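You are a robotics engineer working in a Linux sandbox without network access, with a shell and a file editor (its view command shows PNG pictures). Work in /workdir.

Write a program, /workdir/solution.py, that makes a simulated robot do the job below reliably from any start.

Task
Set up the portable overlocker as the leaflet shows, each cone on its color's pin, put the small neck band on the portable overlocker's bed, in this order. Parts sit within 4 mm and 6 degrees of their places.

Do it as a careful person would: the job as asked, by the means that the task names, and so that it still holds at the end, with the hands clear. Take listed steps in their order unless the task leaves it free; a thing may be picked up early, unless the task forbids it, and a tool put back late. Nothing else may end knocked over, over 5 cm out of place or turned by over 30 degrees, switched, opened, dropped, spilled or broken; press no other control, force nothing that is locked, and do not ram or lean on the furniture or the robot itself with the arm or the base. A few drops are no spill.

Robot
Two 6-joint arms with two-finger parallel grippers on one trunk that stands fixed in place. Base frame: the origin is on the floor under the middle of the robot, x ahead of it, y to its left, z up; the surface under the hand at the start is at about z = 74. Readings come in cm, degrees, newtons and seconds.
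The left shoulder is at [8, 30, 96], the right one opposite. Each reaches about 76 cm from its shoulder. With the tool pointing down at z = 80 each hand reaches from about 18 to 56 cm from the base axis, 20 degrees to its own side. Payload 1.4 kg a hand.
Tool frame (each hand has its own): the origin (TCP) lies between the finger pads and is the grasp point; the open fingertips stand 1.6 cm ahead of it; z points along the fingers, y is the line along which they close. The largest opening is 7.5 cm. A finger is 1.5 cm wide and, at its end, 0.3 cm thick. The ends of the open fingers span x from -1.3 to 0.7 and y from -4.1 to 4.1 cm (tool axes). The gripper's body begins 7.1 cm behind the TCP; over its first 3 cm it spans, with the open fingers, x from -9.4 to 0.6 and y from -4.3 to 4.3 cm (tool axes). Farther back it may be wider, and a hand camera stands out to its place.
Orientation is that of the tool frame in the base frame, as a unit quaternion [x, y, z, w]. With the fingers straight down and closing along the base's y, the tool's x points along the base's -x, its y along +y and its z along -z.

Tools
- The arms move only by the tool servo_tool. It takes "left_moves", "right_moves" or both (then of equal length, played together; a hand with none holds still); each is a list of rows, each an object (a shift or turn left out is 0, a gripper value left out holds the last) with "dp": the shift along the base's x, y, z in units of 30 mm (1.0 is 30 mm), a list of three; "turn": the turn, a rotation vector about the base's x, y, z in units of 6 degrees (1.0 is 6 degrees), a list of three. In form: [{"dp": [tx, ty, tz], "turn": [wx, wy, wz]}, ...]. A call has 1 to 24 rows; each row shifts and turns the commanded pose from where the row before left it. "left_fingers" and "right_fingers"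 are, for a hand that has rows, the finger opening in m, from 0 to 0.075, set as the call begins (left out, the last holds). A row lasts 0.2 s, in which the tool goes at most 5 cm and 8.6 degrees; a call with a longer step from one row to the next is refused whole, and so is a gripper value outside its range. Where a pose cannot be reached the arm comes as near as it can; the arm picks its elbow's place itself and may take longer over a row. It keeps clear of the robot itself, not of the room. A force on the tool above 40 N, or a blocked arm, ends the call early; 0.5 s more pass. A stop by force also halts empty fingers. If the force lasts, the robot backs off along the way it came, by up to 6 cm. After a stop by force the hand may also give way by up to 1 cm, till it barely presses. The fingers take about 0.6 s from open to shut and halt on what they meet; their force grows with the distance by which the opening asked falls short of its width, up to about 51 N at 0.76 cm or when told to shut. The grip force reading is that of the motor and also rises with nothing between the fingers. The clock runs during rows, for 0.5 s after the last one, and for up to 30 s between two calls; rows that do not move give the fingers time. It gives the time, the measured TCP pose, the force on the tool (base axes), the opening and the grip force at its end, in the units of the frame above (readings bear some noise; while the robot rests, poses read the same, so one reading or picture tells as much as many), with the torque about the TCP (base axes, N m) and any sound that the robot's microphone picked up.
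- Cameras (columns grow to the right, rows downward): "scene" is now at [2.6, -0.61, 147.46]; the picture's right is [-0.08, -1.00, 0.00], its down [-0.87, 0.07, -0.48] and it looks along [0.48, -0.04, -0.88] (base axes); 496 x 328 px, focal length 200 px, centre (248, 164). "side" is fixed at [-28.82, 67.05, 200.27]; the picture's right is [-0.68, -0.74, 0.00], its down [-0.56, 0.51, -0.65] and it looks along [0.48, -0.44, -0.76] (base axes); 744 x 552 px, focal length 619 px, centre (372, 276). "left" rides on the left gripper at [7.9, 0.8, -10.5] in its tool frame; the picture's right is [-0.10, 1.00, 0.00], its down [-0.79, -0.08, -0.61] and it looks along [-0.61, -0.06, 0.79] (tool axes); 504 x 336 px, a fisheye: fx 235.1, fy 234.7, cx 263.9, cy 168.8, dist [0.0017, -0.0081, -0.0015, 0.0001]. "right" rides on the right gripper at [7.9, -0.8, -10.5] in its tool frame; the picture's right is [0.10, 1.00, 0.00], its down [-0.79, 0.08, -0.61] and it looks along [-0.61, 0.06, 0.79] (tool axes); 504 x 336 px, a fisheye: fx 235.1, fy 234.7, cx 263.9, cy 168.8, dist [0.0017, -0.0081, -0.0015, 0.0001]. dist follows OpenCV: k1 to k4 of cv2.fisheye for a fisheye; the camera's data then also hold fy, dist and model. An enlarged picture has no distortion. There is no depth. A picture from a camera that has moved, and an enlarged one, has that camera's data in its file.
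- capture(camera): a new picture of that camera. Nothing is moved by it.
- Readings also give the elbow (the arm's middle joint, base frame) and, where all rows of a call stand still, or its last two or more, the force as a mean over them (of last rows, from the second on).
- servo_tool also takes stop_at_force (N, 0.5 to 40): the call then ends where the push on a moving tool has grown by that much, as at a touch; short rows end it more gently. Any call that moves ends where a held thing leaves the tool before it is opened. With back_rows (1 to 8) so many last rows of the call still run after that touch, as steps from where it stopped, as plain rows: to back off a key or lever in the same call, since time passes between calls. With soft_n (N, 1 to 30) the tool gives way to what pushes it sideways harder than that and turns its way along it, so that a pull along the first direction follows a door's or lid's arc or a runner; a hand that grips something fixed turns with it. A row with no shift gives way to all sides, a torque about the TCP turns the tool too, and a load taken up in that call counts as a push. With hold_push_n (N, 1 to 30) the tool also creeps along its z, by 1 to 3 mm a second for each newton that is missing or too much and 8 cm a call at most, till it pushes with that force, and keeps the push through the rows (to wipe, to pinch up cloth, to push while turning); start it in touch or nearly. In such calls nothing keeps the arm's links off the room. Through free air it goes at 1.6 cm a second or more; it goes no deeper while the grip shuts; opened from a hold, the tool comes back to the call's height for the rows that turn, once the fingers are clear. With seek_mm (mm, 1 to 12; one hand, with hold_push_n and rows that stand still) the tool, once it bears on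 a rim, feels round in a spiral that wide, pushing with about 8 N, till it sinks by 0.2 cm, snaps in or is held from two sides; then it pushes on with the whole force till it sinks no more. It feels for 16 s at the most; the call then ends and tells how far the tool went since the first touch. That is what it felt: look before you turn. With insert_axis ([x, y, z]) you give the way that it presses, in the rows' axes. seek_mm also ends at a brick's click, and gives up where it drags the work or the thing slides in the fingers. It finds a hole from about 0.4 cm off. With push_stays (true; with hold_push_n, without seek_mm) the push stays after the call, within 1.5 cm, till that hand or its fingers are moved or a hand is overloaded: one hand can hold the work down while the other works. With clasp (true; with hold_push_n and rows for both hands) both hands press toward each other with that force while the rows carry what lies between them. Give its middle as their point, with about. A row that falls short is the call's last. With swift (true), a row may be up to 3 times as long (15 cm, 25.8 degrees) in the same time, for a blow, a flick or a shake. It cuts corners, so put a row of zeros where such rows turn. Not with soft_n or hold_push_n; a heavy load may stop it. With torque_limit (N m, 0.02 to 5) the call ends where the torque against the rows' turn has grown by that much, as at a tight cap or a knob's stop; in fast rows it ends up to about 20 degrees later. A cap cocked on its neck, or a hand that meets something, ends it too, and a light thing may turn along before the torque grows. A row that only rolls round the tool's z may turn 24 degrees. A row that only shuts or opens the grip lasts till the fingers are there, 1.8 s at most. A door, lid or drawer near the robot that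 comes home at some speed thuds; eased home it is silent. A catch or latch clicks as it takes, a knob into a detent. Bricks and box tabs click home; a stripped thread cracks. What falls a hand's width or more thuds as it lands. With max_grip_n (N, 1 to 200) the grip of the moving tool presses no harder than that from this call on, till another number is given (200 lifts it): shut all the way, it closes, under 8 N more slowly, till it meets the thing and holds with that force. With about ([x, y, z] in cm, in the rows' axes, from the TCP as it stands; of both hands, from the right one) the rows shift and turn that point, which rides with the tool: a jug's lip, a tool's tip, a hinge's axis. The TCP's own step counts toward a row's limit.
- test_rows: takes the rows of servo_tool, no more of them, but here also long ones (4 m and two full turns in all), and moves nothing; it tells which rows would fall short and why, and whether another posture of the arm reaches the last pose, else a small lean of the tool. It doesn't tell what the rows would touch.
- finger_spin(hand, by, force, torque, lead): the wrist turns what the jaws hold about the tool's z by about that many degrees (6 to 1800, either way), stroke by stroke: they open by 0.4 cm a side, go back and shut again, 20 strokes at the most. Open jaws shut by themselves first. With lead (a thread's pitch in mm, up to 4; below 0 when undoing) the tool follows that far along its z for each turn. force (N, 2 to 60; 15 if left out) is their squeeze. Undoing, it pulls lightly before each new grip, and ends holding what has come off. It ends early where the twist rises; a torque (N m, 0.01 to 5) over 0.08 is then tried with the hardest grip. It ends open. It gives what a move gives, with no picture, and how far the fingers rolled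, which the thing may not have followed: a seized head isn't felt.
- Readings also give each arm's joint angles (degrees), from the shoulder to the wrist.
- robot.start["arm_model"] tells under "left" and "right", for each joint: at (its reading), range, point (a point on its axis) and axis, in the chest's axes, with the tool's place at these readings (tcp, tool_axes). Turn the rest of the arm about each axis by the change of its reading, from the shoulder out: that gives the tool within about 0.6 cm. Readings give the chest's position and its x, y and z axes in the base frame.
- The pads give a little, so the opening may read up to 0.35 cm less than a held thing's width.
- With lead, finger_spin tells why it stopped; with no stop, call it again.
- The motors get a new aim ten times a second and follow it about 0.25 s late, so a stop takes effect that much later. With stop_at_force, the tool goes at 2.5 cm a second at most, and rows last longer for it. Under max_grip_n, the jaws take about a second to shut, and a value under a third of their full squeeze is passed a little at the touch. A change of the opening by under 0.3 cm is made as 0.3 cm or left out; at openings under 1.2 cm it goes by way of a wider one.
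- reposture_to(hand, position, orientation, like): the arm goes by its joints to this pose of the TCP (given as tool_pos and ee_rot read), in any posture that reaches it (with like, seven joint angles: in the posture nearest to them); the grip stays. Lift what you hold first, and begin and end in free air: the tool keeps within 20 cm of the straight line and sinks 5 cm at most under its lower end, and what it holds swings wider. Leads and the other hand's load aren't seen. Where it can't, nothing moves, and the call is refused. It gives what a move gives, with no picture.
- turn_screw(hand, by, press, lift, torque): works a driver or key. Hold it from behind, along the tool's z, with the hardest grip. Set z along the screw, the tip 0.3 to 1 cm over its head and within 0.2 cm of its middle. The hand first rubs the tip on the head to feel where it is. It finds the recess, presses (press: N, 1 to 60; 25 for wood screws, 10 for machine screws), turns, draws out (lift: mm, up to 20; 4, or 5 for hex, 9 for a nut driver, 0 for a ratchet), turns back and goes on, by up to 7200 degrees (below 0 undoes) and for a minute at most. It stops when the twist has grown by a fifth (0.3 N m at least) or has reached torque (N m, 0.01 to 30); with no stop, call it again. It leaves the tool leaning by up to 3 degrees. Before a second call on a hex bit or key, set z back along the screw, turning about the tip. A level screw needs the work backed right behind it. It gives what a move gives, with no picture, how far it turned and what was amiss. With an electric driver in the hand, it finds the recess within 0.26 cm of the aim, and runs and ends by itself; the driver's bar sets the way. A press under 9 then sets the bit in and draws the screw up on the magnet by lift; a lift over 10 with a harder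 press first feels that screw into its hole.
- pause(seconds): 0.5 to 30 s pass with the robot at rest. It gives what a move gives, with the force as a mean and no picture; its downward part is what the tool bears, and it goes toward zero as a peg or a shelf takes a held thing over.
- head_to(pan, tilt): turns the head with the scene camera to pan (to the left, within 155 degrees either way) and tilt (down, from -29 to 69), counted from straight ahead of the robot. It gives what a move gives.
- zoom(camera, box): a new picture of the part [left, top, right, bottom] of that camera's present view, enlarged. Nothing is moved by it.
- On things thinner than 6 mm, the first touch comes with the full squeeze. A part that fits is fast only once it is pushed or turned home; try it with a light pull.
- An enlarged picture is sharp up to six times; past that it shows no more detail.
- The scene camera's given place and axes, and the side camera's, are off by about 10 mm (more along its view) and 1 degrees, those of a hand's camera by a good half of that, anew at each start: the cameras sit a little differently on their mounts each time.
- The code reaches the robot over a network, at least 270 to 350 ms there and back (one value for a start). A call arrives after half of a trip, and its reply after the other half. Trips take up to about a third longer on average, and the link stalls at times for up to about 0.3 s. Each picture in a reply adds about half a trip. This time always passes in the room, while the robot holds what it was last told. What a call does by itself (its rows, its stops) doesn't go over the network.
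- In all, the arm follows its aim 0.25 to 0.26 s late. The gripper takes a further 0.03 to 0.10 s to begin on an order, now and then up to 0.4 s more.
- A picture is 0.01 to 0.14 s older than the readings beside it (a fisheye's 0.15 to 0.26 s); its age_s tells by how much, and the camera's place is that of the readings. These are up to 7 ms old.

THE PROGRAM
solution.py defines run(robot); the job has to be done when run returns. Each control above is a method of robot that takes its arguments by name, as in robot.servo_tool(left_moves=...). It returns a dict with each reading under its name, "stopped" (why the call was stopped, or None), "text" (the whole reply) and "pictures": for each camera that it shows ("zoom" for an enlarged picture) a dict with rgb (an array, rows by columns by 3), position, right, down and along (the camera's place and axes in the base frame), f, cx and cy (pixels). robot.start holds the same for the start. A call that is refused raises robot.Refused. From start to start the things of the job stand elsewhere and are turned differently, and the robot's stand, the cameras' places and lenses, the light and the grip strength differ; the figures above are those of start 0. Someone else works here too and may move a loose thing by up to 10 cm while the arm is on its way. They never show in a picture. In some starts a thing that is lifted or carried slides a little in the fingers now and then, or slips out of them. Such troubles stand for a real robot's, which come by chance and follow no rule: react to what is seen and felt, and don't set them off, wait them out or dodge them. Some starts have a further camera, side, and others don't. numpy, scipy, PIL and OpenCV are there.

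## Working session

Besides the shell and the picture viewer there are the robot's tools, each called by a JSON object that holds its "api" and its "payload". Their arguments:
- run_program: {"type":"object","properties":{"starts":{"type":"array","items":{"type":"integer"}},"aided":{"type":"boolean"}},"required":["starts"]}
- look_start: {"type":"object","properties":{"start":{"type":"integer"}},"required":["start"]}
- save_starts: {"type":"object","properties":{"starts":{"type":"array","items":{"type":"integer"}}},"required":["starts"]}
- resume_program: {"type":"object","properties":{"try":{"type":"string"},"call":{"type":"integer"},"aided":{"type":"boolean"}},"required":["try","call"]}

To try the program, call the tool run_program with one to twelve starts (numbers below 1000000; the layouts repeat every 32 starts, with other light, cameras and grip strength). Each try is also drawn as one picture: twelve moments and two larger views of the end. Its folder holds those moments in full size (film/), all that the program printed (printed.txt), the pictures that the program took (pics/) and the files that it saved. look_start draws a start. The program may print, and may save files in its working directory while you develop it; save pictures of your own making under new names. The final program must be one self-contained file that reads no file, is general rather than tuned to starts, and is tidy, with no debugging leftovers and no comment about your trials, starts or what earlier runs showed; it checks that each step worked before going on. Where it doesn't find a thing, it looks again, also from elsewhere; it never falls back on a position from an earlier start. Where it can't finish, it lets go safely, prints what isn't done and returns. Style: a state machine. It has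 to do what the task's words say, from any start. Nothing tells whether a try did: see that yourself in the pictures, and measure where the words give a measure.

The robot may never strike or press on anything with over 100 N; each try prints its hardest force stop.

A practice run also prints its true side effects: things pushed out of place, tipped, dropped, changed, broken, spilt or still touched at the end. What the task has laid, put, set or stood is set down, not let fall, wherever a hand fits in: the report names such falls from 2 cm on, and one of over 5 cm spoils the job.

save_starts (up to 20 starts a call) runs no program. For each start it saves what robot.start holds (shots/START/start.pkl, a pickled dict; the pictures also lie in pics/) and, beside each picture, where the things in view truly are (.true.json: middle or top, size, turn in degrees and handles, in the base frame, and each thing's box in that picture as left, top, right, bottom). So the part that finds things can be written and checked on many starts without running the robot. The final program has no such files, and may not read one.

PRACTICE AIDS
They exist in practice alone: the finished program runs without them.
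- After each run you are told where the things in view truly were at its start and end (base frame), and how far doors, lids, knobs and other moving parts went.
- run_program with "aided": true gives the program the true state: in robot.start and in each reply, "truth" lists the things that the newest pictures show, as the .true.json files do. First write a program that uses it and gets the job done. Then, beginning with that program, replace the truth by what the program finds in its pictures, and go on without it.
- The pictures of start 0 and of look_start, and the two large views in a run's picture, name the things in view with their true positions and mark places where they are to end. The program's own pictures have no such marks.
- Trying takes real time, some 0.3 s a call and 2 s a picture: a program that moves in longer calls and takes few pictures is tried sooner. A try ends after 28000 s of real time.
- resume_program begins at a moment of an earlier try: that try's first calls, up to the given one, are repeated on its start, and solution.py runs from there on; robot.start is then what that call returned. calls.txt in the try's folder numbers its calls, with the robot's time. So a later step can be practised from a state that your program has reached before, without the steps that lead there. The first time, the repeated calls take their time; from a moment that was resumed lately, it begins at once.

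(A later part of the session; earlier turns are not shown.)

View /workdir/tmp/m227.png

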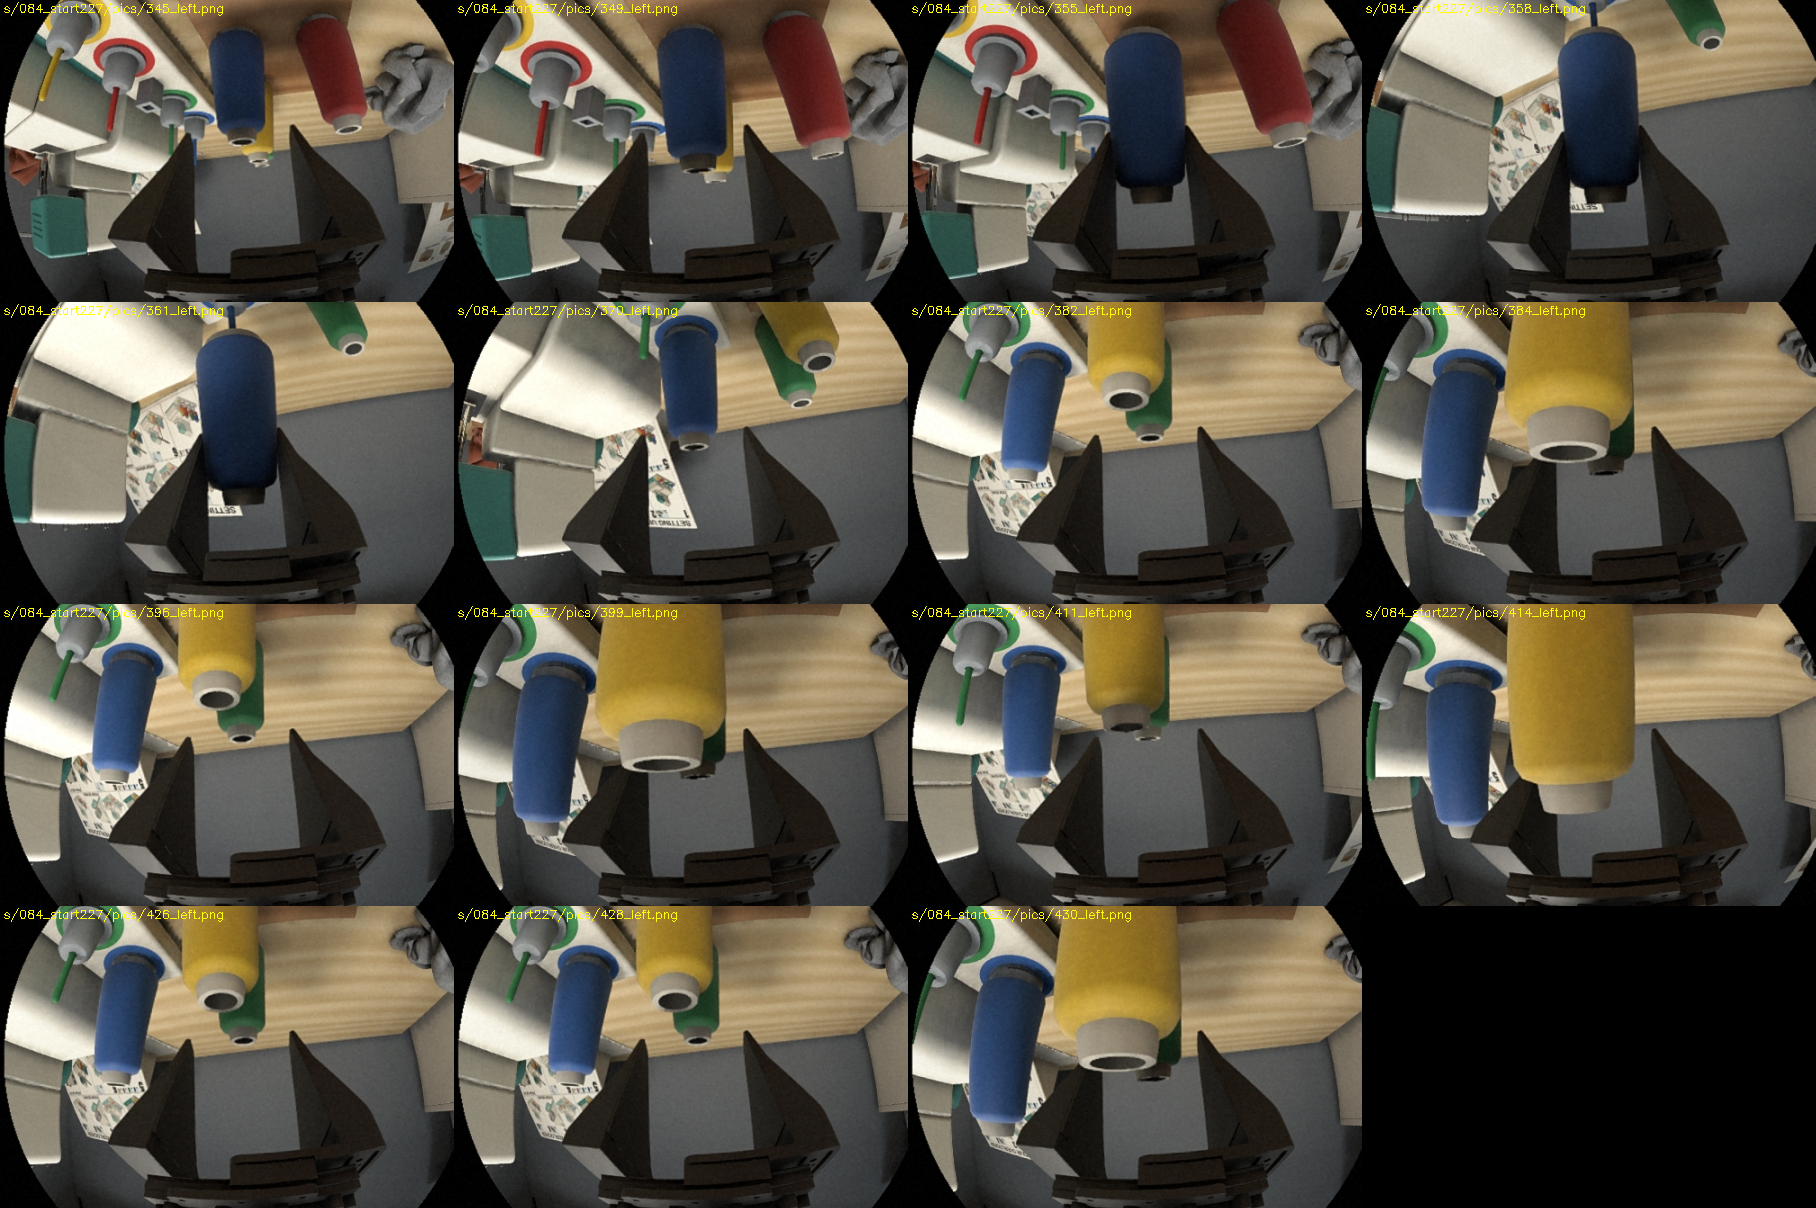

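```bash
cd /workdir && cat src/l_job.py
```

```text
# --------------------------------------------------------------------------- the job

class Step:
    """A part of this kind goes to its seat, a pose in the machine's frame.

    It meets its guide mouth above the seat, and is let go at most drop above the seat.
    A witness helps where the hand's own camera cannot tell well enough where the part is.
    With a corner it goes in with that one first.
    Where no hand can bring it in level, it may go in at one of its leans, which are poses in the seat's frame.
    """

    def __init__(self, name, kind, seat, mouth, drop=0.0, witness=None, corner=None, leans=()):
        self.name, self.kind, self.seat, self.corner = name, kind, seat, corner
        self.mouth, self.drop, self.witness, self.leans = mouth, drop, witness, [Pose(), *leans]
        self.rise = mouth - drop + 1.8  # so far over where it is let go, the part is clear of its guide
        self.part, self.setbacks = None, 0


def leaflet():
    """The stages of the job in their order; within a stage the order is free."""
    holder, far_corner = holder_kind(), np.array([5.2, -1.95, 0])
    on_end = [Pose(4.2 * end * X, spin(40 * end * Y)) @ Pose(-5.2 * end * X) for end in (1, -1)]
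    return [
        [Step('bed extension', extension_kind(), upright((-13.1, -17, BASE_TOP), 90), 1.4, 1.4, Witness.HEAD)],
        [Step('trim catcher', catcher_kind(), Pose((9.74, -29.74, 1.2)), 1.05, 0.0, Witness.HEAD, far_corner, on_end)],
        [Step('cone holder', holder, Pose((x, 0, PLATE_TOP)), 7.5) for x in PINS.values()],
        [Step(colour + ' cone', cone_kind(colour), Pose((x, 0, 3.9)), 7.1) for colour, x in PINS.items()],
        [Step('thread tree', tree_kind(), Pose((0, 0, PLATE_TOP)), 3.2, witness=Witness.HAND)],
        [Step('neck band', band_kind(), upright((-11.2, -17.4, BED_TOP), 90), 3.0)]]


State = Enum('State', 'START SURVEY CALIBRATE EXAMINE PLAN SEARCH APPROACH GRASP CARRY SEAT SET_DOWN HAND_OVER '
                      'CHECK RECOVER PUT_AWAY GIVE_UP END')
SETBACKS_A_STEP = 10
UNREADABLE = (ValueError, IndexError, cv2.error)  # what a picture that shows nothing of use may raise


class Job:
    """The state machine; each state has a method that does its work and returns the next state."""

    def __init__(self, robot):
        self.robot, self.stages = robot, leaflet()
        self.steps = [step for stage in self.stages for step in stage]
        self.hands = Hands(robot, [Part(step.name, step.kind) for step in self.steps])
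        self.arms = self.hands.rig.arms
        self.step, self.part, self.leg, self.hold, self.lean = self.steps[0], None, None, None, Pose()
        self.setbacks_in_hand = 0

    def run(self):
        state = State.START
        while state is not State.END:
            try:
                state = getattr(self, state.name.lower())()
            except (Setback, self.robot.Refused, *UNREADABLE) as trouble:
                print('setback:', trouble)
                self.step.setbacks += 1
                state = State.RECOVER if self.step.setbacks < SETBACKS_A_STEP + 5 else State.END
        undone = [step.name for step in self.steps if not step.part]
        print('not done: ' + ', '.join(undone) if undone else 'all done')

    @property
    def goal(self):
        return self.hands.machine.pose @ self.step.seat

    @property
    def held(self):
        return next((part for part in self.hands.parts if part.arm), None)

    def start(self):
        for arm in self.arms:
            self.hands.unfold(arm)
        return State.SURVEY

    def survey(self):
        if self.hands.table is None:
            pan, tilt = HEAD_POSES[self.step.setbacks % len(HEAD_POSES)]
            self.hands.rig.call('head_to', pan=pan, tilt=tilt)
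        for arm in self.arms:
            self.hands.park(arm)
        self.hands.survey(self.step.part is not None)
        if all(step.part for step in self.steps):
            return State.END
        return State.PLAN if all(arm.calibrated for arm in self.arms) else State.CALIBRATE

    def calibrate(self):
        for arm in self.arms[::-1]:
            if not arm.calibrated:
                self.hands.calibrate(arm)
                self.hands.park(arm)
        return State.PLAN

    def plan(self):
        """Chooses the next step of the present stage, a part for it, and the first leg of its way."""
        hands = self.hands
        if self.step.setbacks > SETBACKS_A_STEP + 1 and not self.step.part:
            raise Setback('the %s has taken too many attempts' % self.step.name)
        for self.part in hands.parts:
            if self.part.pose and self.part.ambiguous and not self.held:
                return State.EXAMINE
        steps = next(todo for stage in self.stages for todo in [[step for step in stage if not step.part]] if todo)
        busy = [self.held] if self.held else [part for part in hands.parts if part.seen_close and part.pose and not part.seat]
        for self.lean, hands.heaps_yield, self.step in product(steps[0].leans, (False, True), steps):
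            parts = [part for part in busy or hands.parts if part.kind is self.step.kind and part.pose and not part.seat]
            for self.part in sorted(parts, key=lambda part: -part.pose.p[0]):
                self.leg = self.planner().plan(hands.table_stops(self.part), hands.air_stops(self.part))
                if self.leg:
                    return State.CARRY if self.part.arm else State.APPROACH
        for self.step, self.part in product(steps, hands.parts):
            if self.part.kind is self.step.kind and not self.part.pose and not busy:
                return State.SEARCH
        self.step = steps[0]
        for part in hands.parts:
            if part.kind is self.step.kind and part.pose and not (part.seat or part.arm) and part.score < SURE:
                hands.doubt_place(part)
        raise Setback('no way to bring the %s to its place' % self.step.name)

    def planner(self):
        part, step = self.part, self.step
        held = part.arm and Hold(part.arm, part.grasp.at(part.grip.inv()), None, 0.0)
        return Planner(self.arms, part.kind, part.pose, self.goal.shifted(step.drop * Z) @ self.lean, step.rise,
                       self.hands.scenery(part), held)

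    def search(self):
        if not self.hands.search(self.part):
            self.step.setbacks += 3
            raise Setback('the %s is nowhere to be seen' % self.part.name)
        return State.PLAN

    def examine(self):
        self.hands.examine(self.part)
        return State.SURVEY

    def approach(self):
        hands, part, leg = self.hands, self.part, self.leg
        hands.park(hands.rig.other(leg.arm))
        self.hold = part.pose.inv() @ leg.pick.tool
        as_planned = hands.approach(part, leg.arm, leg.grasp, leg.pick)
        return State.CHECK if part.sits_at(self.goal) else State.GRASP if as_planned else State.PLAN

    def grasp(self):
        hands, part, leg = self.hands, self.part, self.leg
        hands.close_in(part, leg.arm, self.hold, leg.pick.way, leg.grasp.opening < leg.grasp.width + 0.5)
        hands.grip(part, leg.arm, leg.grasp, self.hold)
        self.setbacks_in_hand = 0
        if part.kind.stand and part.pose.tilt < 10:
            hands.draw_out(part, leg.pick.way)
        else:
            hands.lift(part, part.kind.lift)
        hands.see_held(part, search=True)
        return State.CARRY

    def carry(self):
        hands, part, leg = self.hands, self.part, self.leg
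        hands.park(hands.rig.other(leg.arm))
        rise = self.step.rise if leg.final else 0 if leg.taker else part.kind.lift
        hands.bring(part, hands.tool_for(part, leg.target.shifted(rise * Z), leg.place.tool))
        hands.see_held(part, search=True)
        if leg.final:
            return State.SEAT
        self.step.setbacks += 1
        return State.HAND_OVER if leg.taker else State.SET_DOWN

    def seat(self):
        hands, part = self.hands, self.part
        if part.kind.soft:
            hands.put_down(part, self.goal)
        else:
            hands.insert(part, self.step, self.goal @ self.lean)
        if self.step.drop:
            hands.drop_in(part, self.goal)
        elif self.lean.tilt > 10:
            hands.tip_in(part, self.goal)
        elif part.kind.stand:
            hands.stand_plumb(part, self.goal.p)
        hands.let_go(part, self.leg.arm, self.leg.place.way)
        return State.CHECK

    def check(self):
        """Looks whether the part is in its place; one that is not will be taken anew."""
        hands, part = self.hands, self.part
        part.seen_close, part.score = False, 0.0
        if not (hands.check_cloth(part, self.leg.arm) if part.kind.soft else hands.check_seat(part, self.leg.arm, self.goal)):
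            raise Setback('the %s is not in its place' % part.name)
        self.step.part, part.seat, part.pose = part, self.step.seat, self.goal
        for arm in self.arms:
            arm.disfavour = 0.0
        return State.SURVEY

    def set_down(self):
        self.hands.put_down(self.part, self.leg.target)
        self.hands.let_go(self.part, self.leg.arm, self.leg.place.way)
        self.part.pose = self.part.kind.settled(self.part.pose)
        if not self.part.kind.boxy:
            self.part.lose()
        return State.SURVEY

    def hand_over(self):
        hands, part, giver, taker = self.hands, self.part, self.leg.arm, self.leg.taker
        hold, opening = self.leg.target.inv() @ taker.site.tool, part.grasp.opening
        if not part.kind.round and (part.pose.R.T @ self.leg.target.R)[0, 0] < 0:
            hold = Pose(R=spin(180 * Z)) @ hold
        part.seen_close = False
        hands.approach(part, taker.arm, taker.grasp, taker.site)
        hands.close_in(part, taker.arm, hold, taker.site.way)
        hands.grip(part, taker.arm, taker.grasp, hold)
        giver.fingers(opening)
        giver.exit, taker.arm.exit = giver.tool.shifted(self.leg.place.way), None
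        hands.withdraw(giver)
        hands.see_held(part, search=True)
        hands.park(giver)
        return State.PLAN

    def recover(self):
        """Takes stock after a setback: a part that fell is lost, and one that keeps making trouble is put away."""
        if self.held:
            self.hands.rig.call('pause', seconds=1.0)
            if self.held.arm.opening < SHUT:
                self.held.lose()
        for arm in sorted(self.arms, key=lambda arm: self.hands.load(arm) is not None):
            self.hands.withdraw(arm)
        if self.leg:
            self.leg.grasp.cost += 0.3
            self.leg.arm.disfavour += 0.15
        self.setbacks_in_hand += 1
        spent = self.step.setbacks >= SETBACKS_A_STEP
        if self.held and (spent or self.setbacks_in_hand > 1) and self.step.setbacks < SETBACKS_A_STEP + 2:
            return State.PUT_AWAY
        if spent or not self.held:
            return State.GIVE_UP if spent else State.SURVEY
        self.hands.see_held(self.held, search=True)
        return State.PLAN

    def put_away(self):
        """Sets the held part down on the table, or back into its stand, so that it can be taken anew."""
        hands, part = self.hands, self.held
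        self.part = part
        hands.park(hands.rig.other(part.arm))
        in_stand = [hands.block.pose] if part.kind.stand else []
        for stop in in_stand + sorted(hands.table_stops(part), key=lambda stop: stop.tilt // 10):
            planner = self.planner()
            site = best_site(part.arm, part.kind, planner.held.grasp, stop, part.kind.lift,
                             [body for body in planner.obstacles if body is not hands.block or stop not in in_stand], True)
            if site:
                hands.go(part.arm, site.tool.shifted(part.kind.lift * Z))
                if stop in in_stand:
                    hands.insert(part, self.step, stop)
                else:
                    hands.put_down(part, stop)
                arm = part.arm
                hands.let_go(part, arm, site.way)
                hands.park(arm)
                part.lose()
                return State.RECOVER
        raise Setback('no place to put the %s down' % part.name)

    def give_up(self):
        """Lowers what is still held till it rests, lets go, and takes the arms away."""
        part = self.held
        if part:
            part.arm.creep(min(part.pose(part.kind.skin)[:, 2]) - TABLE_TOP, 2)
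            self.hands.let_go(part, part.arm, APPROACH * unit(Z - part.arm.tool.R[:, 2]))
        for arm in self.arms:
            self.hands.park(arm)
        return State.END


def run(robot):
    Job(robot).run()
```

```bash
cd /workdir && ls src && sed -n 2070,2238p solution.py
```

```text
a_math.py
b_shapes.py
c_vision.py
d_models.py
e_arm.py
f_parts.py
g_plan.py
h_survey.py
i_robot.py
j_bench.py
k_skills.py
l_job.py
    # ----- the hands' cameras

    def viewpoint(self, arm, points, distances, taste=None, without=None):
        """A posture from which the arm's camera sees the points from such a distance, or None."""
        draw, count = self.generator, 2000
        R = about(2, draw.uniform(-130, 130, count)) @ about(1, -draw.uniform(0, 85, count)) @ POINTING_DOWN
        R = R @ about(2, draw.normal(0, 20, count))
        eyes = points.mean(0) - draw.uniform(*distances, (count, 1)) * (R @ arm.mount.R @ unit([0, -0.33, 1]))
        joints, room = arm.joints_to(eyes - R @ arm.mount.p, R)
        eyes, joints = eyes[room > 10], joints[room > 10]
        costs = travel(joints, arm.joints) / 60 + (joints[:, 4] / 80) ** 2 + (taste(joints, eyes) if taste else 0)
        best, order = (np.inf, None), np.argsort(costs)[:300]
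        if len(order):
            order = order[arm.clearance(joints[order], arm.opening, self.obstacles(arm)) >= FAR - 0.01]
        blockers = self.obstacles(arm, without)[1:]
        for k in order[:60]:
            if costs[k] < best[0]:
                hidden = np.any([body.hides(points, eyes[k]) for body in blockers], axis=0).mean()
                if hidden < 0.7 and costs[k] + 5 * hidden < best[0]:
                    best = costs[k] + 5 * hidden, joints[k]
        return best[1]

    def hand_look(self, arm):
        """A picture of the hand's camera, placed by the machine in it as far as that shows; a surprise takes a second one."""
        expected, known, held = arm.tool, (arm.errors, arm.doubt), self.load(arm)
        for _ in range(2):
            arm.errors, arm.doubt = known
            picture = arm.picture()
            arm.learn(picture, self.machine, self.things())
            if norm(arm.tool.p - expected.p) < 0.45:
                break
        if held:
            held.ride()
        return picture

    def look_at(self, points, distances, taste=None, without=None):
        """A picture of the points from a free hand that is brought there for it, or None."""
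        for arm in sorted(self.rig.arms, key=lambda arm: -arm.side * points[:, 1].mean()):
            if not self.load(arm):
                self.park(self.rig.other(arm))
                joints = self.viewpoint(arm, points, distances, taste, without)
                if joints is not None:
                    self.travel_to(arm, joints)
                    return self.hand_look(arm)
        return None

    def search(self, part):
        """Looks down on the table piece by piece, from where the part was last; tells if it turned up."""
        lost = [other for other in self.parts if other.kind is part.kind and not other.pose]
        start = part.last_pose.p if part.last_pose else self.machine.pose.p + 20 * X
        rows = np.arange(self.table[0, 0] + 9, self.table[0, 0] + 50, 17)
        spots = np.array(list(product(rows, np.linspace(*self.table[1] + [12, -12], 6), [TABLE_TOP + 3])))
        for spot in sorted(spots, key=lambda spot: norm(spot - start)):
            points = spot + 6 * np.array([X, Y, -X, -Y])
            picture = self.look_at(points, (28, 42), lambda joints, eyes: -4 * unit(eyes - spot)[:, 2])
            if picture:
                self.locate_lost(picture)
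            if any(other.pose for other in lost):
                return True
        return False

    def examine(self, part):
        """Finds from several sides how a fallen part lies, since one view of it may deceive."""
        kind, spot, others = part.kind, part.middle, [self.machine, *self.things(part)]
        pictures, guesses = [self.head_look(spot)], [part.pose]
        if kind.round:
            guesses += [Pose(spot + 0.5 * Z, spin(20 * lean)) @ Pose(-kind.middle) for lean in (0 * X, X, Y, -X, -Y)]
        for _ in range(2):
            taste = other_sides(spot, [picture.pose.p for picture in pictures])
            picture = self.look_at(part.pose(kind.skin[:12]), (30, 42), taste, part)
            if picture:
                pictures.append(picture)
                found = sightings(picture, kind, self.table, self.unexplained(picture, part), others, 2, True)
                guesses += [pose for _, pose in found if norm(pose(kind.middle) - spot) < 15][:3]

        def fitted(pose):
            covariance = kind.unspun(spread(1.2, 8 if kind.round else 6), pose)
            pose = fit_pose(kind.body.at(pose), pictures, covariance, others, pose(kind.middle), True, kind.round).pose
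            fits = (fit_pose(kind.body.at(pose), [picture], spread(0.4, 1), others, pose(kind.middle)) for picture in pictures)
            return np.mean([fit.quality for fit in fits]), pose

        pose = max(map(fitted, guesses), key=lambda result: result[0])[1]
        quality, part.pose = max((fitted(kind.rolled(pose, angle)) for angle in range(0, 360, 90)), key=lambda result: result[0])
        if quality < 0.4:
            self.doubt_place(part)
            raise Setback('the %s cannot be made out' % part.name)
        if kind.holed:
            self.find_underside(part)
        part.ambiguous, part.examined, part.score = False, True, 0.0

    def find_underside(self, part):
        """Looks at the top or the underside of a holed part, and turns its pose over if that is the other one."""
        axis, spot = part.pose.R[:, 2], part.middle
        points = part.pose(part.kind.skin[:12])
        picture = self.look_at(points, (24, 38), lambda joints, eyes: -8 * abs(unit(eyes - spot) @ axis), part)
        picture = picture or self.head_look(spot)
        facing = part.kind.rolled(part.pose, 180 * ((picture.pose.p - spot) @ axis > 0))
        part.pose = facing if shows_holes(picture, facing) else part.kind.rolled(facing, 180)

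    def calibrate(self, arm):
        """Finds the camera's mount and colour cast, then the arm's errors, from a few views of the machine."""
        marks = self.machine.pose([(x, 0, PLATE_TOP + 1) for x in (-12.2, -5.2, 5.2)]
                                  + [(-7, y, BED_TOP + 1) for y in (-10, -22)])

        def novelty(joints, eyes):
            modes = Posture(arm.side, joints).error_modes()
            return -1.5 * np.log(np.einsum('nij,jk,nik->n', modes, arm.doubt, modes)) + 3 * ramp(eyes[:, 2], 112, 100)

        mounts, whites, good = [], [], 0
        arm.fingers(3.0)
        for view in range(11):
            joints = self.viewpoint(arm, marks, (30, 44 + 2 * view), novelty)
            if joints is None:
                continue
            self.travel_to(arm, joints)
            picture = arm.picture()
            whites.append(picture.white)
            if len(mounts) < 3:
                mounts.append(arm.find_mount(picture))
                arm.mount = max(mounts, key=lambda m: m[0])[1]
                arm.place(picture)
            good += arm.learn(picture, self.machine, self.things()) > 0.5
            if good == 6:
                arm.white, arm.calibrated = np.median(whites, 0), True
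                return
        raise Setback('the %s camera does not find the machine' % arm.name)

    def refit(self, part, pictures, covariance, search=True, widen=False, pivot=None):
        """Fits a part to the pictures, if asked with wider doubt while the fit is poor; tells how well its outline agreed."""
        covariance, others = part.kind.unspun(covariance, part.pose), [self.machine, *self.things(part)]
        fit = fit_pose(part.body, pictures, covariance, others, part.middle if pivot is None else pivot, search, True)
        for width, poor in ((3, 0.65), (7, 0.45)):
            if widen and fit.quality < poor:
                wider = fit_pose(part.body, pictures, width ** 2 * covariance, others, part.middle, True, True)
                if wider.quality > fit.quality + 0.1 and wider.agreed > fit.agreed:
                    fit = wider
        if fit.quality > 0.25:
            part.pose = upright(fit.pose.p, fit.pose.yaw) if part.kind.soft else fit.pose
            if part.arm:
                part.grip = part.arm.tool.inv() @ part.pose
        return fit.quality

    def table_stops(self, part):
        """Poses in which the part may be put down on bare table near where it is."""
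        kind, stops = part.kind, []
        for rest in kind.rests + kind.leans if kind.round or part.pose.tilt > 45 else kind.rests[:1]:
            girth = norm(np.sort(np.ptp(rest(kind.skin), axis=0))[1:]) / 2
            for R in kind.turnings(rest, 30):
                outline, margin = (np.zeros((1, 3)), girth + 1.5) if kind.round else ((kind.skin - kind.middle) @ R.T, 1.5)
                stops += [Pose(point + rest.p - R @ kind.middle * (X + Y), R)
                          for point in self.bare.spots(outline, margin, part.middle)]
        return [] if kind.stand else stops

    def air_stops(self, part):
        """Poses in free air between the arms, where one may hand the part to the other."""
        kind, stops = part.kind, []
        for x, y, R in product((27, 34), (-20, -8, 4, 16), kind.turnings(kind.rests[0], 30)):
            poses = (Pose((x, y, TABLE_TOP + height) - R @ kind.middle, R) for height in (23, 29, 35))
            stops += islice((pose for pose in poses if self.room_for(part, pose) >= FAR), 1)
        return stops

    def room_for(self, part, pose):
        """How far the part at this pose would be from all else."""
        gaps = np.full(len(part.kind.skin), FAR)
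        for body in self.scenery(part):
            body.limit(pose(part.kind.skin), gaps)
        return gaps.min()
```

```bash
cd /workdir && sed -n 497,681p solution.py
```

```text
# --------------------------------------------------------------------------- fitting models to pictures

class Edges:
    """The outline samples of a body that a picture should show."""

    def __init__(self, picture, body, others, pivot):
        eye = picture.pose.p
        rows, colours = body.outline(eye)
        keep = np.flatnonzero(rows[:, 9])
        pixels = picture.project(rows[keep, :3])
        lengths = np.linalg.norm(picture.project(rows[keep, :3] + rows[keep, 3:6]) - pixels, axis=1) * picture.shows(pixels)
        keep = keep[np.diff(np.cumsum(np.r_[0.5, np.minimum(lengths / SAMPLE_SPACING, 1)]).astype(int)) > 0]
        for blocker in [body, *others, *picture.blockers]:
            if len(keep):
                keep = keep[~blocker.hides(rows[keep, :3] + 0.04 * rows[keep, 6:9], eye)]
        self.picture, self.index, self.colours = picture, keep, colours[keep]
        self.points, self.weights, self.crease = rows[keep, :3], np.abs(rows[keep, 9]), rows[keep, 9] < 0
        self.pixels, self.threads = picture.project(self.points), self.colours < len(CONE_COLOURS)
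        slopes = np.stack([picture.project(self.points + 0.01 * a) - self.pixels for a in np.eye(3)], -1) / 0.01
        along = unit(np.einsum('nij,nj->ni', slopes, rows[keep, 3:6]))
        across = along[:, ::-1] * [1, -1]
        self.normals = across * np.where(np.einsum('ni,nij,nj->n', across, slopes, rows[keep, 6:9]) < 0, -1, 1)[:, None]
        turns = np.radians(np.cross((self.points - pivot)[:, None], slopes))
        self.motion = np.concatenate([slopes, turns], -1)
        self.motion_across = np.einsum('ni,nij->nj', self.normals, self.motion)

    def __len__(self):
        return len(self.index)

    def shares(self, pixels, blur=0.0, chosen=None):
        """How much each sample's pixels look like the colour that should lie within it."""
        colours = self.colours if chosen is None else self.colours[chosen]
        result = np.zeros(pixels.shape[:2], np.float32)
        for k in np.unique(colours):
            result[colours == k] = Picture.sample(self.picture.colour(COLOUR_NAMES[k], blur), pixels[colours == k])
        return result

    def contrast(self, twists, width):
        """For each twist of the body: how well its colour lies within the outline and not outside."""
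        chosen = np.flatnonzero(~self.crease)
        chosen = chosen[::len(chosen) // 350 + 1]
        if not len(chosen):
            return np.zeros(len(twists))
        pixels = self.pixels[chosen, None] + (self.motion[chosen] @ twists.T).transpose(0, 2, 1)
        step, blur = width * self.normals[chosen, None], round(0.6 * width)
        difference = self.shares(pixels - step, blur, chosen) - self.shares(pixels + step, blur, chosen)
        return self.weights[chosen] @ (difference * self.picture.shows(pixels)) * len(self) / len(chosen)

    def profiles(self, reach):
        """Offsets across the outline within reach pixels; for each sample the slope there, and how clear an edge lies there."""
        offsets = np.arange(-reach - 2.5, reach + 2.6, 0.5)
        pixels = self.pixels[:, None] + offsets[None, :, None] * self.normals[:, None]
        along = (self.normals[:, ::-1] * [1, -1])[:, None]
        profile = sum(Picture.sample(self.picture.image, pixels + k * along) for k in (-0.8, 0, 0.8)) / 3
        light = 0.3 * self.picture.white.mean() + 0.7 * profile.mean(2).max(1, keepdims=True)
        slope = np.linalg.norm(profile[:, 6:-4] - profile[:, 4:-6], axis=2) / light
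        share = self.shares(pixels)
        within = np.maximum(share, self.shares(pixels - SHEEN * self.normals[:, None]) * self.threads[:, None])[:, 1:-9]
        fitting = (0.12 + 0.88 * within) * (1 - 0.7 * share[:, 9:-1] * within)
        fitting[self.crease] = 0.6
        peaks = (slope > np.roll(slope, 1, axis=1)) & (slope >= np.roll(slope, -1, axis=1))
        clear = peaks * ramp(slope, 0.015, 0.13) * fitting
        clear[:, [0, -1]] = 0
        return offsets[5:-5], slope, clear

    def measure(self, reach):
        """Each sample's offset to the best edge within reach pixels, and how clear that edge is."""
        offsets, slope, clear = self.profiles(reach)
        rows, best = np.arange(len(self)), (clear * np.exp(-0.7 * (offsets / reach) ** 2)).argmax(1)
        a, b, c = (slope[rows, best + k - len(offsets) * (k > 0)] for k in (-1, 0, 1))
        return offsets[best] + np.clip(0.25 * (a - c) / np.minimum(a - 2 * b + c, -1e-9), -0.3, 0.3), clear[rows, best]

    def support(self, twists, width):
        """For each twist of the body: how much of its outline meets an edge within width pixels."""
        shifts = self.motion_across @ twists.T
        offsets, _, clear = self.profiles(min(int(np.abs(shifts).max()) + 3, 90))
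        near = cv2.dilate(ramp(clear, 0.05, 0.3), np.ones((1, 2 * round(2 * width) + 1)))
        near = cv2.GaussianBlur(near - near.mean(1, keepdims=True), (0, 1), width)
        places = np.clip(np.rint(2 * (shifts - offsets[0])), 0, len(offsets) - 1).astype(int)
        return self.weights @ np.take_along_axis(near, places, 1)


class Fit:
    """A body's fitted pose, the information that the pictures gave on it, and how much outline agreed."""

    def __init__(self, pose, information, agreed, expected, surprise):
        self.pose, self.information, self.agreed = pose, information, agreed
        self.quality = agreed / max(expected, 1.0)
        self.merit = self.quality - 0.004 * surprise


def spread(shift, turn):
    """Covariance of a twist from its standard deviations (one number or three each)."""
    return np.diag(np.r_[np.broadcast_to(shift, 3), np.broadcast_to(turn, 3)] ** 2)


def turned(covariance, R):
    """A twist covariance that is given in the axes R, in outer axes."""
    both = np.kron(np.eye(2), R)
    return both @ covariance @ both.T


def search_pose(body, pictures, covariance, others, pivot):
    """Annealed random search for the twist under which the body's colours fill its outline."""
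    generator, root = np.random.default_rng(0), np.linalg.cholesky(covariance)
    best, pose = np.zeros(6), body.pose
    for scale in (1.4, 0.8, 0.45, 0.25, 0.14, 0.08):
        here = pivot + (root @ best)[:3]
        views = [v for v in (Edges(p, body.at(pose), others, here) for p in pictures) if len(v)]
        if not views:
            break
        steps = np.vstack([np.zeros(6), scale * generator.standard_normal((700, 6))])
        blurs = [scale * np.median(np.linalg.norm(v.motion_across @ root, axis=1)) for v in views]
        scores = sum(v.contrast(steps @ root.T, np.clip(0.45 * b, 1.5, 7)) for v, b in zip(views, blurs))
        scores = scores - 0.004 * sum(v.weights.sum() for v in views) * ((best + steps) ** 2).sum(1)
        best = best + steps[np.argsort(-scores)[:4]].mean(0)
        pose = body.pose.moved(root @ best, pivot)
        if max(blurs) < 1.5:
            break
    return pose


def scanned_poses(body, pictures, covariance, others, pivot):
    """A few poses in which the outline meets many edges."""
    generator, root = np.random.default_rng(0), np.linalg.cholesky(covariance)
    views = [v for v in (Edges(p, body, others, pivot) for p in pictures) if len(v)]
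    steps = 1.3 * generator.standard_normal((6000, 6))
    for width, scale in ((3, 0.25), (1.5, 0.1), (1, 0)):
        scores = sum(v.support(steps @ root.T, width) for v in views) - 0.5 * (steps ** 2).sum(1)
        marks = np.vstack([v.motion_across[::7] for v in views]) @ root @ steps.T if views else steps.T
        best = []
        for _ in range(8 if scale else 3):
            best.append(steps[scores.argmax()])
            scores[np.abs(marks - marks[:, scores.argmax(), None]).max(0) < 3 * width + 3] = -np.inf
        steps = np.repeat(best, 500 if scale else 1, 0)
        steps = steps + scale * generator.standard_normal(steps.shape)
    return [body.pose.moved(root @ step, pivot) for step in steps]


def refined(body, pose, pictures, covariance, others, pivot):
    """The fit to the nearest edges, starting from this pose."""
    anchor, prior = body.pose.local(pivot), np.linalg.inv(covariance)
    for reach in (6, 4, 3, 2):
        here = pose(anchor)
        views = [v for v in (Edges(p, body.at(pose), others, here) for p in pictures) if len(v)]
        if not views:
            return Fit(body.pose, np.zeros((6, 6)), 0.0, 0.0, 0.0)
        motion, weights = np.vstack([v.motion_across for v in views]), np.concatenate([v.weights for v in views])
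        reach = min(reach, 2 + round(2 * np.sqrt(np.percentile((motion @ covariance * motion).sum(1), 80))))
        offsets, clear = (np.concatenate(x) for x in zip(*(v.measure(reach) for v in views)))
        away = np.r_[here - pivot, spin_of(pose.R @ body.pose.R.T)]
        step = np.zeros(6)
        for tolerance in np.linspace(0.6, 0.3, 4) * reach:
            trust = weights * clear / (1 + ((offsets - motion @ step) / tolerance) ** 2) ** 2
            information = (motion.T * trust) @ motion / EDGE_NOISE ** 2
            step = np.linalg.solve(information + prior, (motion.T * trust) @ offsets / EDGE_NOISE ** 2 - prior @ away)
        pose = pose.moved(step, here)
    agreed = weights @ ((np.abs(offsets - motion @ step) < 1.3) * ramp(clear, 0.1, 0.3))
    return Fit(pose, information, agreed, weights.sum(), (away + step) @ prior @ (away + step))


def fit_pose(body, pictures, covariance, others=(), pivot=None, search=True, thorough=False):
    """Fits the body's outline to the pictures; its present pose and the covariance are the prior.

    The search goes by colours. It goes on by edges alone for bare metal, and if thorough wherever the fit is not clear.
    """
    task = pictures, covariance, others, body.pose.p if pivot is None else pivot

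    def best_of(poses):
        return max((refined(body, pose, *task) for pose in poses), key=lambda fit: fit.merit)

    fit, bare = best_of([body.pose, search_pose(body, *task)] if search else [body.pose]), body.shapes[0].colour == 'metal'
    if search and bare or thorough and fit.quality < CLEAR_FIT:
        rival = best_of(scanned_poses(body, *task))
        if rival.merit > fit.merit + (0 if bare else 0.05):
            return rival
    return fit


CLEAR_FIT = 0.78  # the share of the outline that leaves no doubt
SAMPLE_SPACING = 3.0  # pixels
SHEEN = 4.0  # pixels; so far from a cone's edge the thread's gloss may hide its colour
EDGE_NOISE = 1.0  # pixels; more than one sample's scatter, since neighbours err together
```

```bash
cd /workdir && sed -n 1837,2069p solution.py
```

```text
# --------------------------------------------------------------------------- what is known of the bench

PARKED = np.array([0, -20, 61, 69, 0, 0.0])
HEAD_POSES = ((0, 55), (20, 50), (-20, 50))
SURE = 0.6  # the likeness from which on a sighting is trusted
FIELD = [(x, y, z) for x, z in ((17, TABLE_TOP), (80, TABLE_TOP), (66, TABLE_TOP + 29)) for y in (-80, 80)]


def other_sides(point, places):
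    """A taste for near viewpoints that show the point aslant, and from other sides than these places do."""
    def taste(joints, eyes):
        views = unit(eyes - point)
        alike = sum(ramp(views @ unit(place - point), 0.6, 0.95) for place in places)
        return 6 * alike + 2 * ramp(views[:, 2], 0.6, 0.95) + np.linalg.norm(eyes - point, axis=1) / 12
    return taste


class Part:
    """A thing of the job: loose, in an arm's hand at its grip, or in its seat on the machine."""

    def __init__(self, name, kind):
        self.name, self.kind, self.pose = name, kind, None
        self.arm = self.grasp = self.grip = self.seat = None
        self.score, self.seen_close, self.last_pose = 0.0, False, None
        self.handled = self.ambiguous = self.examined = False

    def lose(self):
        self.last_pose = self.pose or self.last_pose
        self.pose = self.arm = self.grasp = self.grip = self.seat = None
        self.examined = False

    @property
    def body(self):
        return self.kind.body.at(self.pose)

    @property
    def middle(self):
        return self.pose(self.kind.middle)

    @property
    def mark(self):
        return self.pose(self.kind.mark)

    def ride(self):
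        """Moves the part to where the hand has it now."""
        self.pose = self.arm.tool @ self.grip

    def sits_at(self, goal):
        """Whether the part, as it was last seen, is at the goal with all its feet down."""
        kind = self.kind
        miss, feet = goal.local(self.middle) - kind.middle, kind.skin[kind.skin[:, 2] < 1]
        turn = max(self.pose.tilt, 0 if kind.round else abs(wrap(self.pose.yaw - goal.yaw, 180)))
        rises = (goal.local(self.pose(feet)) - feet)[:, 2]
        return norm(miss[:2]) < 0.45 + 0.03 * kind.middle[2] and turn < 6 and max(abs(rises.max()), np.ptp(rises)) < 0.67


class Bench:
    """The table with all on it, as the cameras show it."""

    def __init__(self, robot, parts):
        self.rig, self.parts = Rig(robot), parts
        self.machine = self.table = self.block = None
        self.heaps, self.low_heaps, self.bare = [], [], None
        self.room = Body([Box((0, 130), (-130, 130), (60, TABLE_TOP))])
        self.trunk = Body([Box((-9, 15.5), (-45, 45), (60, 84)), Lathe(-5.5, 0, [(4.5, 80), (4.5, 160)])])
        self.generator = np.random.default_rng(0)
        self.heaps_yield = False
        self.dead_ends = 0  # searches for a way that have failed in a row
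        self.orderly = None  # the impression of the last survey before the step in hand
        self.mistakes = []  # kinds and places of faint sightings that a close look did not bear out

    def things(self, without=None):
        """The parts and the tree's block."""
        bodies = [part.body for part in self.parts if part.pose and part is not without]
        in_block = self.block and without and without.pose and norm(without.pose.p[:2] - self.block.pose.p[:2]) < 1.5
        return bodies + ([self.block] if self.block and not in_block else [])

    def scenery(self, without=None):
        """All that stands still; first the room, which hides nothing."""
        heaps = self.low_heaps if self.heaps_yield else self.heaps
        plays = [Body(part.kind.play, part.pose) for part in self.parts if part.seat and part.kind.play]
        return [self.room, self.trunk, *([self.machine] if self.machine else []), *self.things(without), *heaps, *plays]

    def obstacles(self, arm, without=None):
        other = self.rig.other(arm)
        return self.scenery(without) + [other.body(other.joints, other.opening)]

    def load(self, arm):
        return next((part for part in self.parts if part.arm is arm), None)

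    # ----- moving through free space

    def travel_to(self, arm, joints, speed=3.2):
        """Takes the arm round all obstacles to a posture."""
        held = self.load(arm)
        course = Course(arm, arm.joints, joints, arm.opening, self.obstacles(arm, held), held and held.grip(held.kind.skin))
        path = course.find(self.generator, PATH_MARGIN / (1 + self.dead_ends)) if course.end_gaps[1] > -0.3 else None
        self.dead_ends = self.dead_ends + 1 if path is None else 0
        if path is None:
            raise Setback('no free way for the %s arm' % arm.name)
        arrived = arm.follow(path, speed)
        if held:
            held.ride()
        if not arrived:
            raise Setback('the %s arm did not arrive' % arm.name)

    def go(self, arm, tool):
        self.travel_to(arm, arm.posture_for(tool))

    def bring(self, part, tool):
        """Carries the part to a tool pose or, where it would pass close by something, to a roomier spot beside that."""
        arm, shifts = part.arm, np.vstack([0 * X, 1.3 * about(2, np.arange(0, 360, 45)) @ X])
        arm.posture_for(tool)
        joints, room = arm.joints_to(tool.p + shifts, np.tile(tool.R, (len(shifts), 1, 1)))
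        gaps = np.minimum(arm.clearance(joints, arm.opening, self.obstacles(arm, part), part.grip(part.kind.skin)), 1.5)
        gaps[1:] -= np.where(room[1:] > 4, 0.55, np.inf)
        self.travel_to(arm, joints[gaps.argmax()])

    def unfold(self, arm):
        """Draws the hand back and up before anything is known of the table."""
        arm.fingers(3.0)
        foot = arm_base(arm.side) * [1, 1, 0]
        arm.glide(Pose(foot + 24 * unit((arm.tool.p - foot) * [1, 1, 0]) + max(arm.tool.p[2], 91) * Z, arm.tool.R), 2.5)
        arm.glide(arm.tool.shifted(12 * Z), 2.5)
        if not arm.follow([arm.joints, np.r_[arm.joints[0], PARKED[1:]], PARKED], 3.2):
            raise Setback('the %s arm did not get clear of the table' % arm.name)

    def park(self, arm):
        if travel(arm.joints, PARKED) > 3:
            self.travel_to(arm, PARKED)

    # ----- the scene camera

    def survey(self, between_steps):
        """Finds the machine, the loose parts and what else is on the table."""
        picture = self.rig.panorama(FIELD)
        self.locate_machine(picture)
        if self.table is None:
            self.locate_table(picture)
        for part in self.parts:
            if part.pose and not (part.seat or part.arm or part.examined):
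                score, pose = sight(picture, part.kind, part.pose, [self.machine, *self.things(part)])
                part.seen_close = False
                if score < max(0.65 * part.score, 0.3):
                    part.lose()
                elif norm(pose(part.kind.middle) - part.middle) > 0.8:
                    part.pose = pose
        impression = Impression(picture)
        self.locate_lost(picture, self.orderly and impression.changes(self.orderly))
        if self.orderly is None or between_steps:
            self.orderly = impression
        area = self.unexplained(picture)
        blobs = clutter_in(picture, self.table, area)
        self.heaps, self.low_heaps = ([heap_over(picture, pixels, slope) for pixels in blobs] for slope in (2.2, 0.5))
        fallen = [part.body for part in self.parts if part.pose and part.kind.boxy and part.handled and not part.seat]
        self.bare = BareTable(picture, self.table, area, np.any([picture.silhouette(body, 9) for body in fallen], axis=0))
        return picture

    def locate_machine(self, picture):
        """Finds the machine; the first time, its standing level on the table tells how the camera sits."""
        body = self.machine or Body(machine_shapes())
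        fit = self.machine and fit_pose(body, [picture], spread(0.3, 0.4), self.things(), body.pose(MACHINE_MIDDLE), False)
        if not fit or fit.quality < 0.6:
            fit = find_machine(picture, body)
            if not fit or fit.quality < 0.45:
                raise Setback('the overlocker is not in sight')
            fit = fit_pose(body.at(fit.pose), [picture], spread(0.7, 1), pivot=fit.pose(MACHINE_MIDDLE), search=False)
        level = upright(np.r_[fit.pose(MACHINE_MIDDLE)[:2], TABLE_TOP + MACHINE_MIDDLE[2]], fit.pose.yaw) @ Pose(-MACHINE_MIDDLE)
        if not self.machine:
            picture.pose = level @ fit.pose.inv() @ picture.pose
            self.rig.askew = picture.given.inv() @ picture.pose
        if not self.machine or norm(level.p - body.pose.p) > 0.4 or abs(wrap(level.yaw - body.pose.yaw)) > 0.8:
            self.machine = body.at(level)
        for part in self.parts:
            if part.seat:
                part.pose = self.machine.pose @ part.seat

    def locate_table(self, picture):
        """Finds the table, and keeps the arms from the walls and shelves round it."""
        (near, far), (right, left) = table = table_in(picture, self.machine)
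        if far - near < 60 or left - right < 105:
            raise Setback('the table is not wholly in sight')
        self.table = table
        self.room = Body(self.room.shapes + [Box((-60, 130), (right - 30, right), (0, 200)),
                                             Box((30, 130), (left + 5, left + 30), (0, 200)),
                                             Box((far, far + 30), (-130, 130), (0, 200)),
                                             Box((far - 25, far), (-130, 130), (119, 200))])

    def head_look(self, point):
        """A close-up of the scene camera, placed by the machine in it as far as that shows."""
        picture = self.rig.close_up(point)
        fit = fit_pose(self.machine, [picture], spread(0.1, 0.15), self.things(), point, False)
        if fit.quality > 0.4:
            picture.pose = self.machine.pose @ fit.pose.inv() @ picture.pose
        return picture

    def unexplained(self, picture, without=None):
        known = [self.machine, *self.things(without), *picture.blockers]
        return ~np.any([picture.silhouette(body, 3) for body in known], axis=0)

    def locate_lost(self, picture, changed=None):
        """Searches what is unexplained or changed in the picture for the parts whose places are not known."""
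        for kind in dict.fromkeys(part.kind for part in self.parts if not part.pose):
            lost = [part for part in self.parts if part.kind is kind and not part.pose]
            fallen, area = any(part.handled for part in lost), self.unexplained(picture)
            found = sightings(picture, kind, self.table, area if changed is None else area | changed,
                              [self.machine, *self.things()], len(lost), fallen)
            if fallen and changed is not None:
                found = [(score * (1 if changed[picture.silhouette(kind.body.at(pose))].sum() > 50 else 0.6), pose)
                         for score, pose in found]
            for score, pose in sorted(found, key=lambda result: -result[0]):
                if lost and score > 0.33 and self.is_possible(kind, pose, score, fallen):
                    part = lost.pop()
                    part.pose, part.score, part.seen_close = pose, score, False
                    part.ambiguous = part.handled and (kind.boxy or kind.round and score < 0.75)
                    if kind.stand and pose.tilt < 10 and pose.p[2] < TABLE_TOP + 2:
                        self.block = Body(kind.stand, pose)

    def is_possible(self, kind, pose, score, fallen):
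        """Whether a sighting has room, has not been disproved and, if it needs a stand, is near one."""
        if fallen and kind.stand and pose.tilt < 45:
            if all(norm(pose.p - stand.pose.p) > 7 for stand in (self.block, self.machine) if stand):
                return False
        taken = [part.middle for part in self.parts if part.pose]
        taken += [place for other, place in self.mistakes if other is kind and score < SURE]
        return all(norm(pose(kind.middle) - place) > 3 for place in taken)

    def doubt_place(self, part):
        """Forgets where a part was thought to be, after a close look did not show it there."""
        if part.score < SURE:
            self.mistakes.append((part.kind, part.middle))
        part.lose()
```

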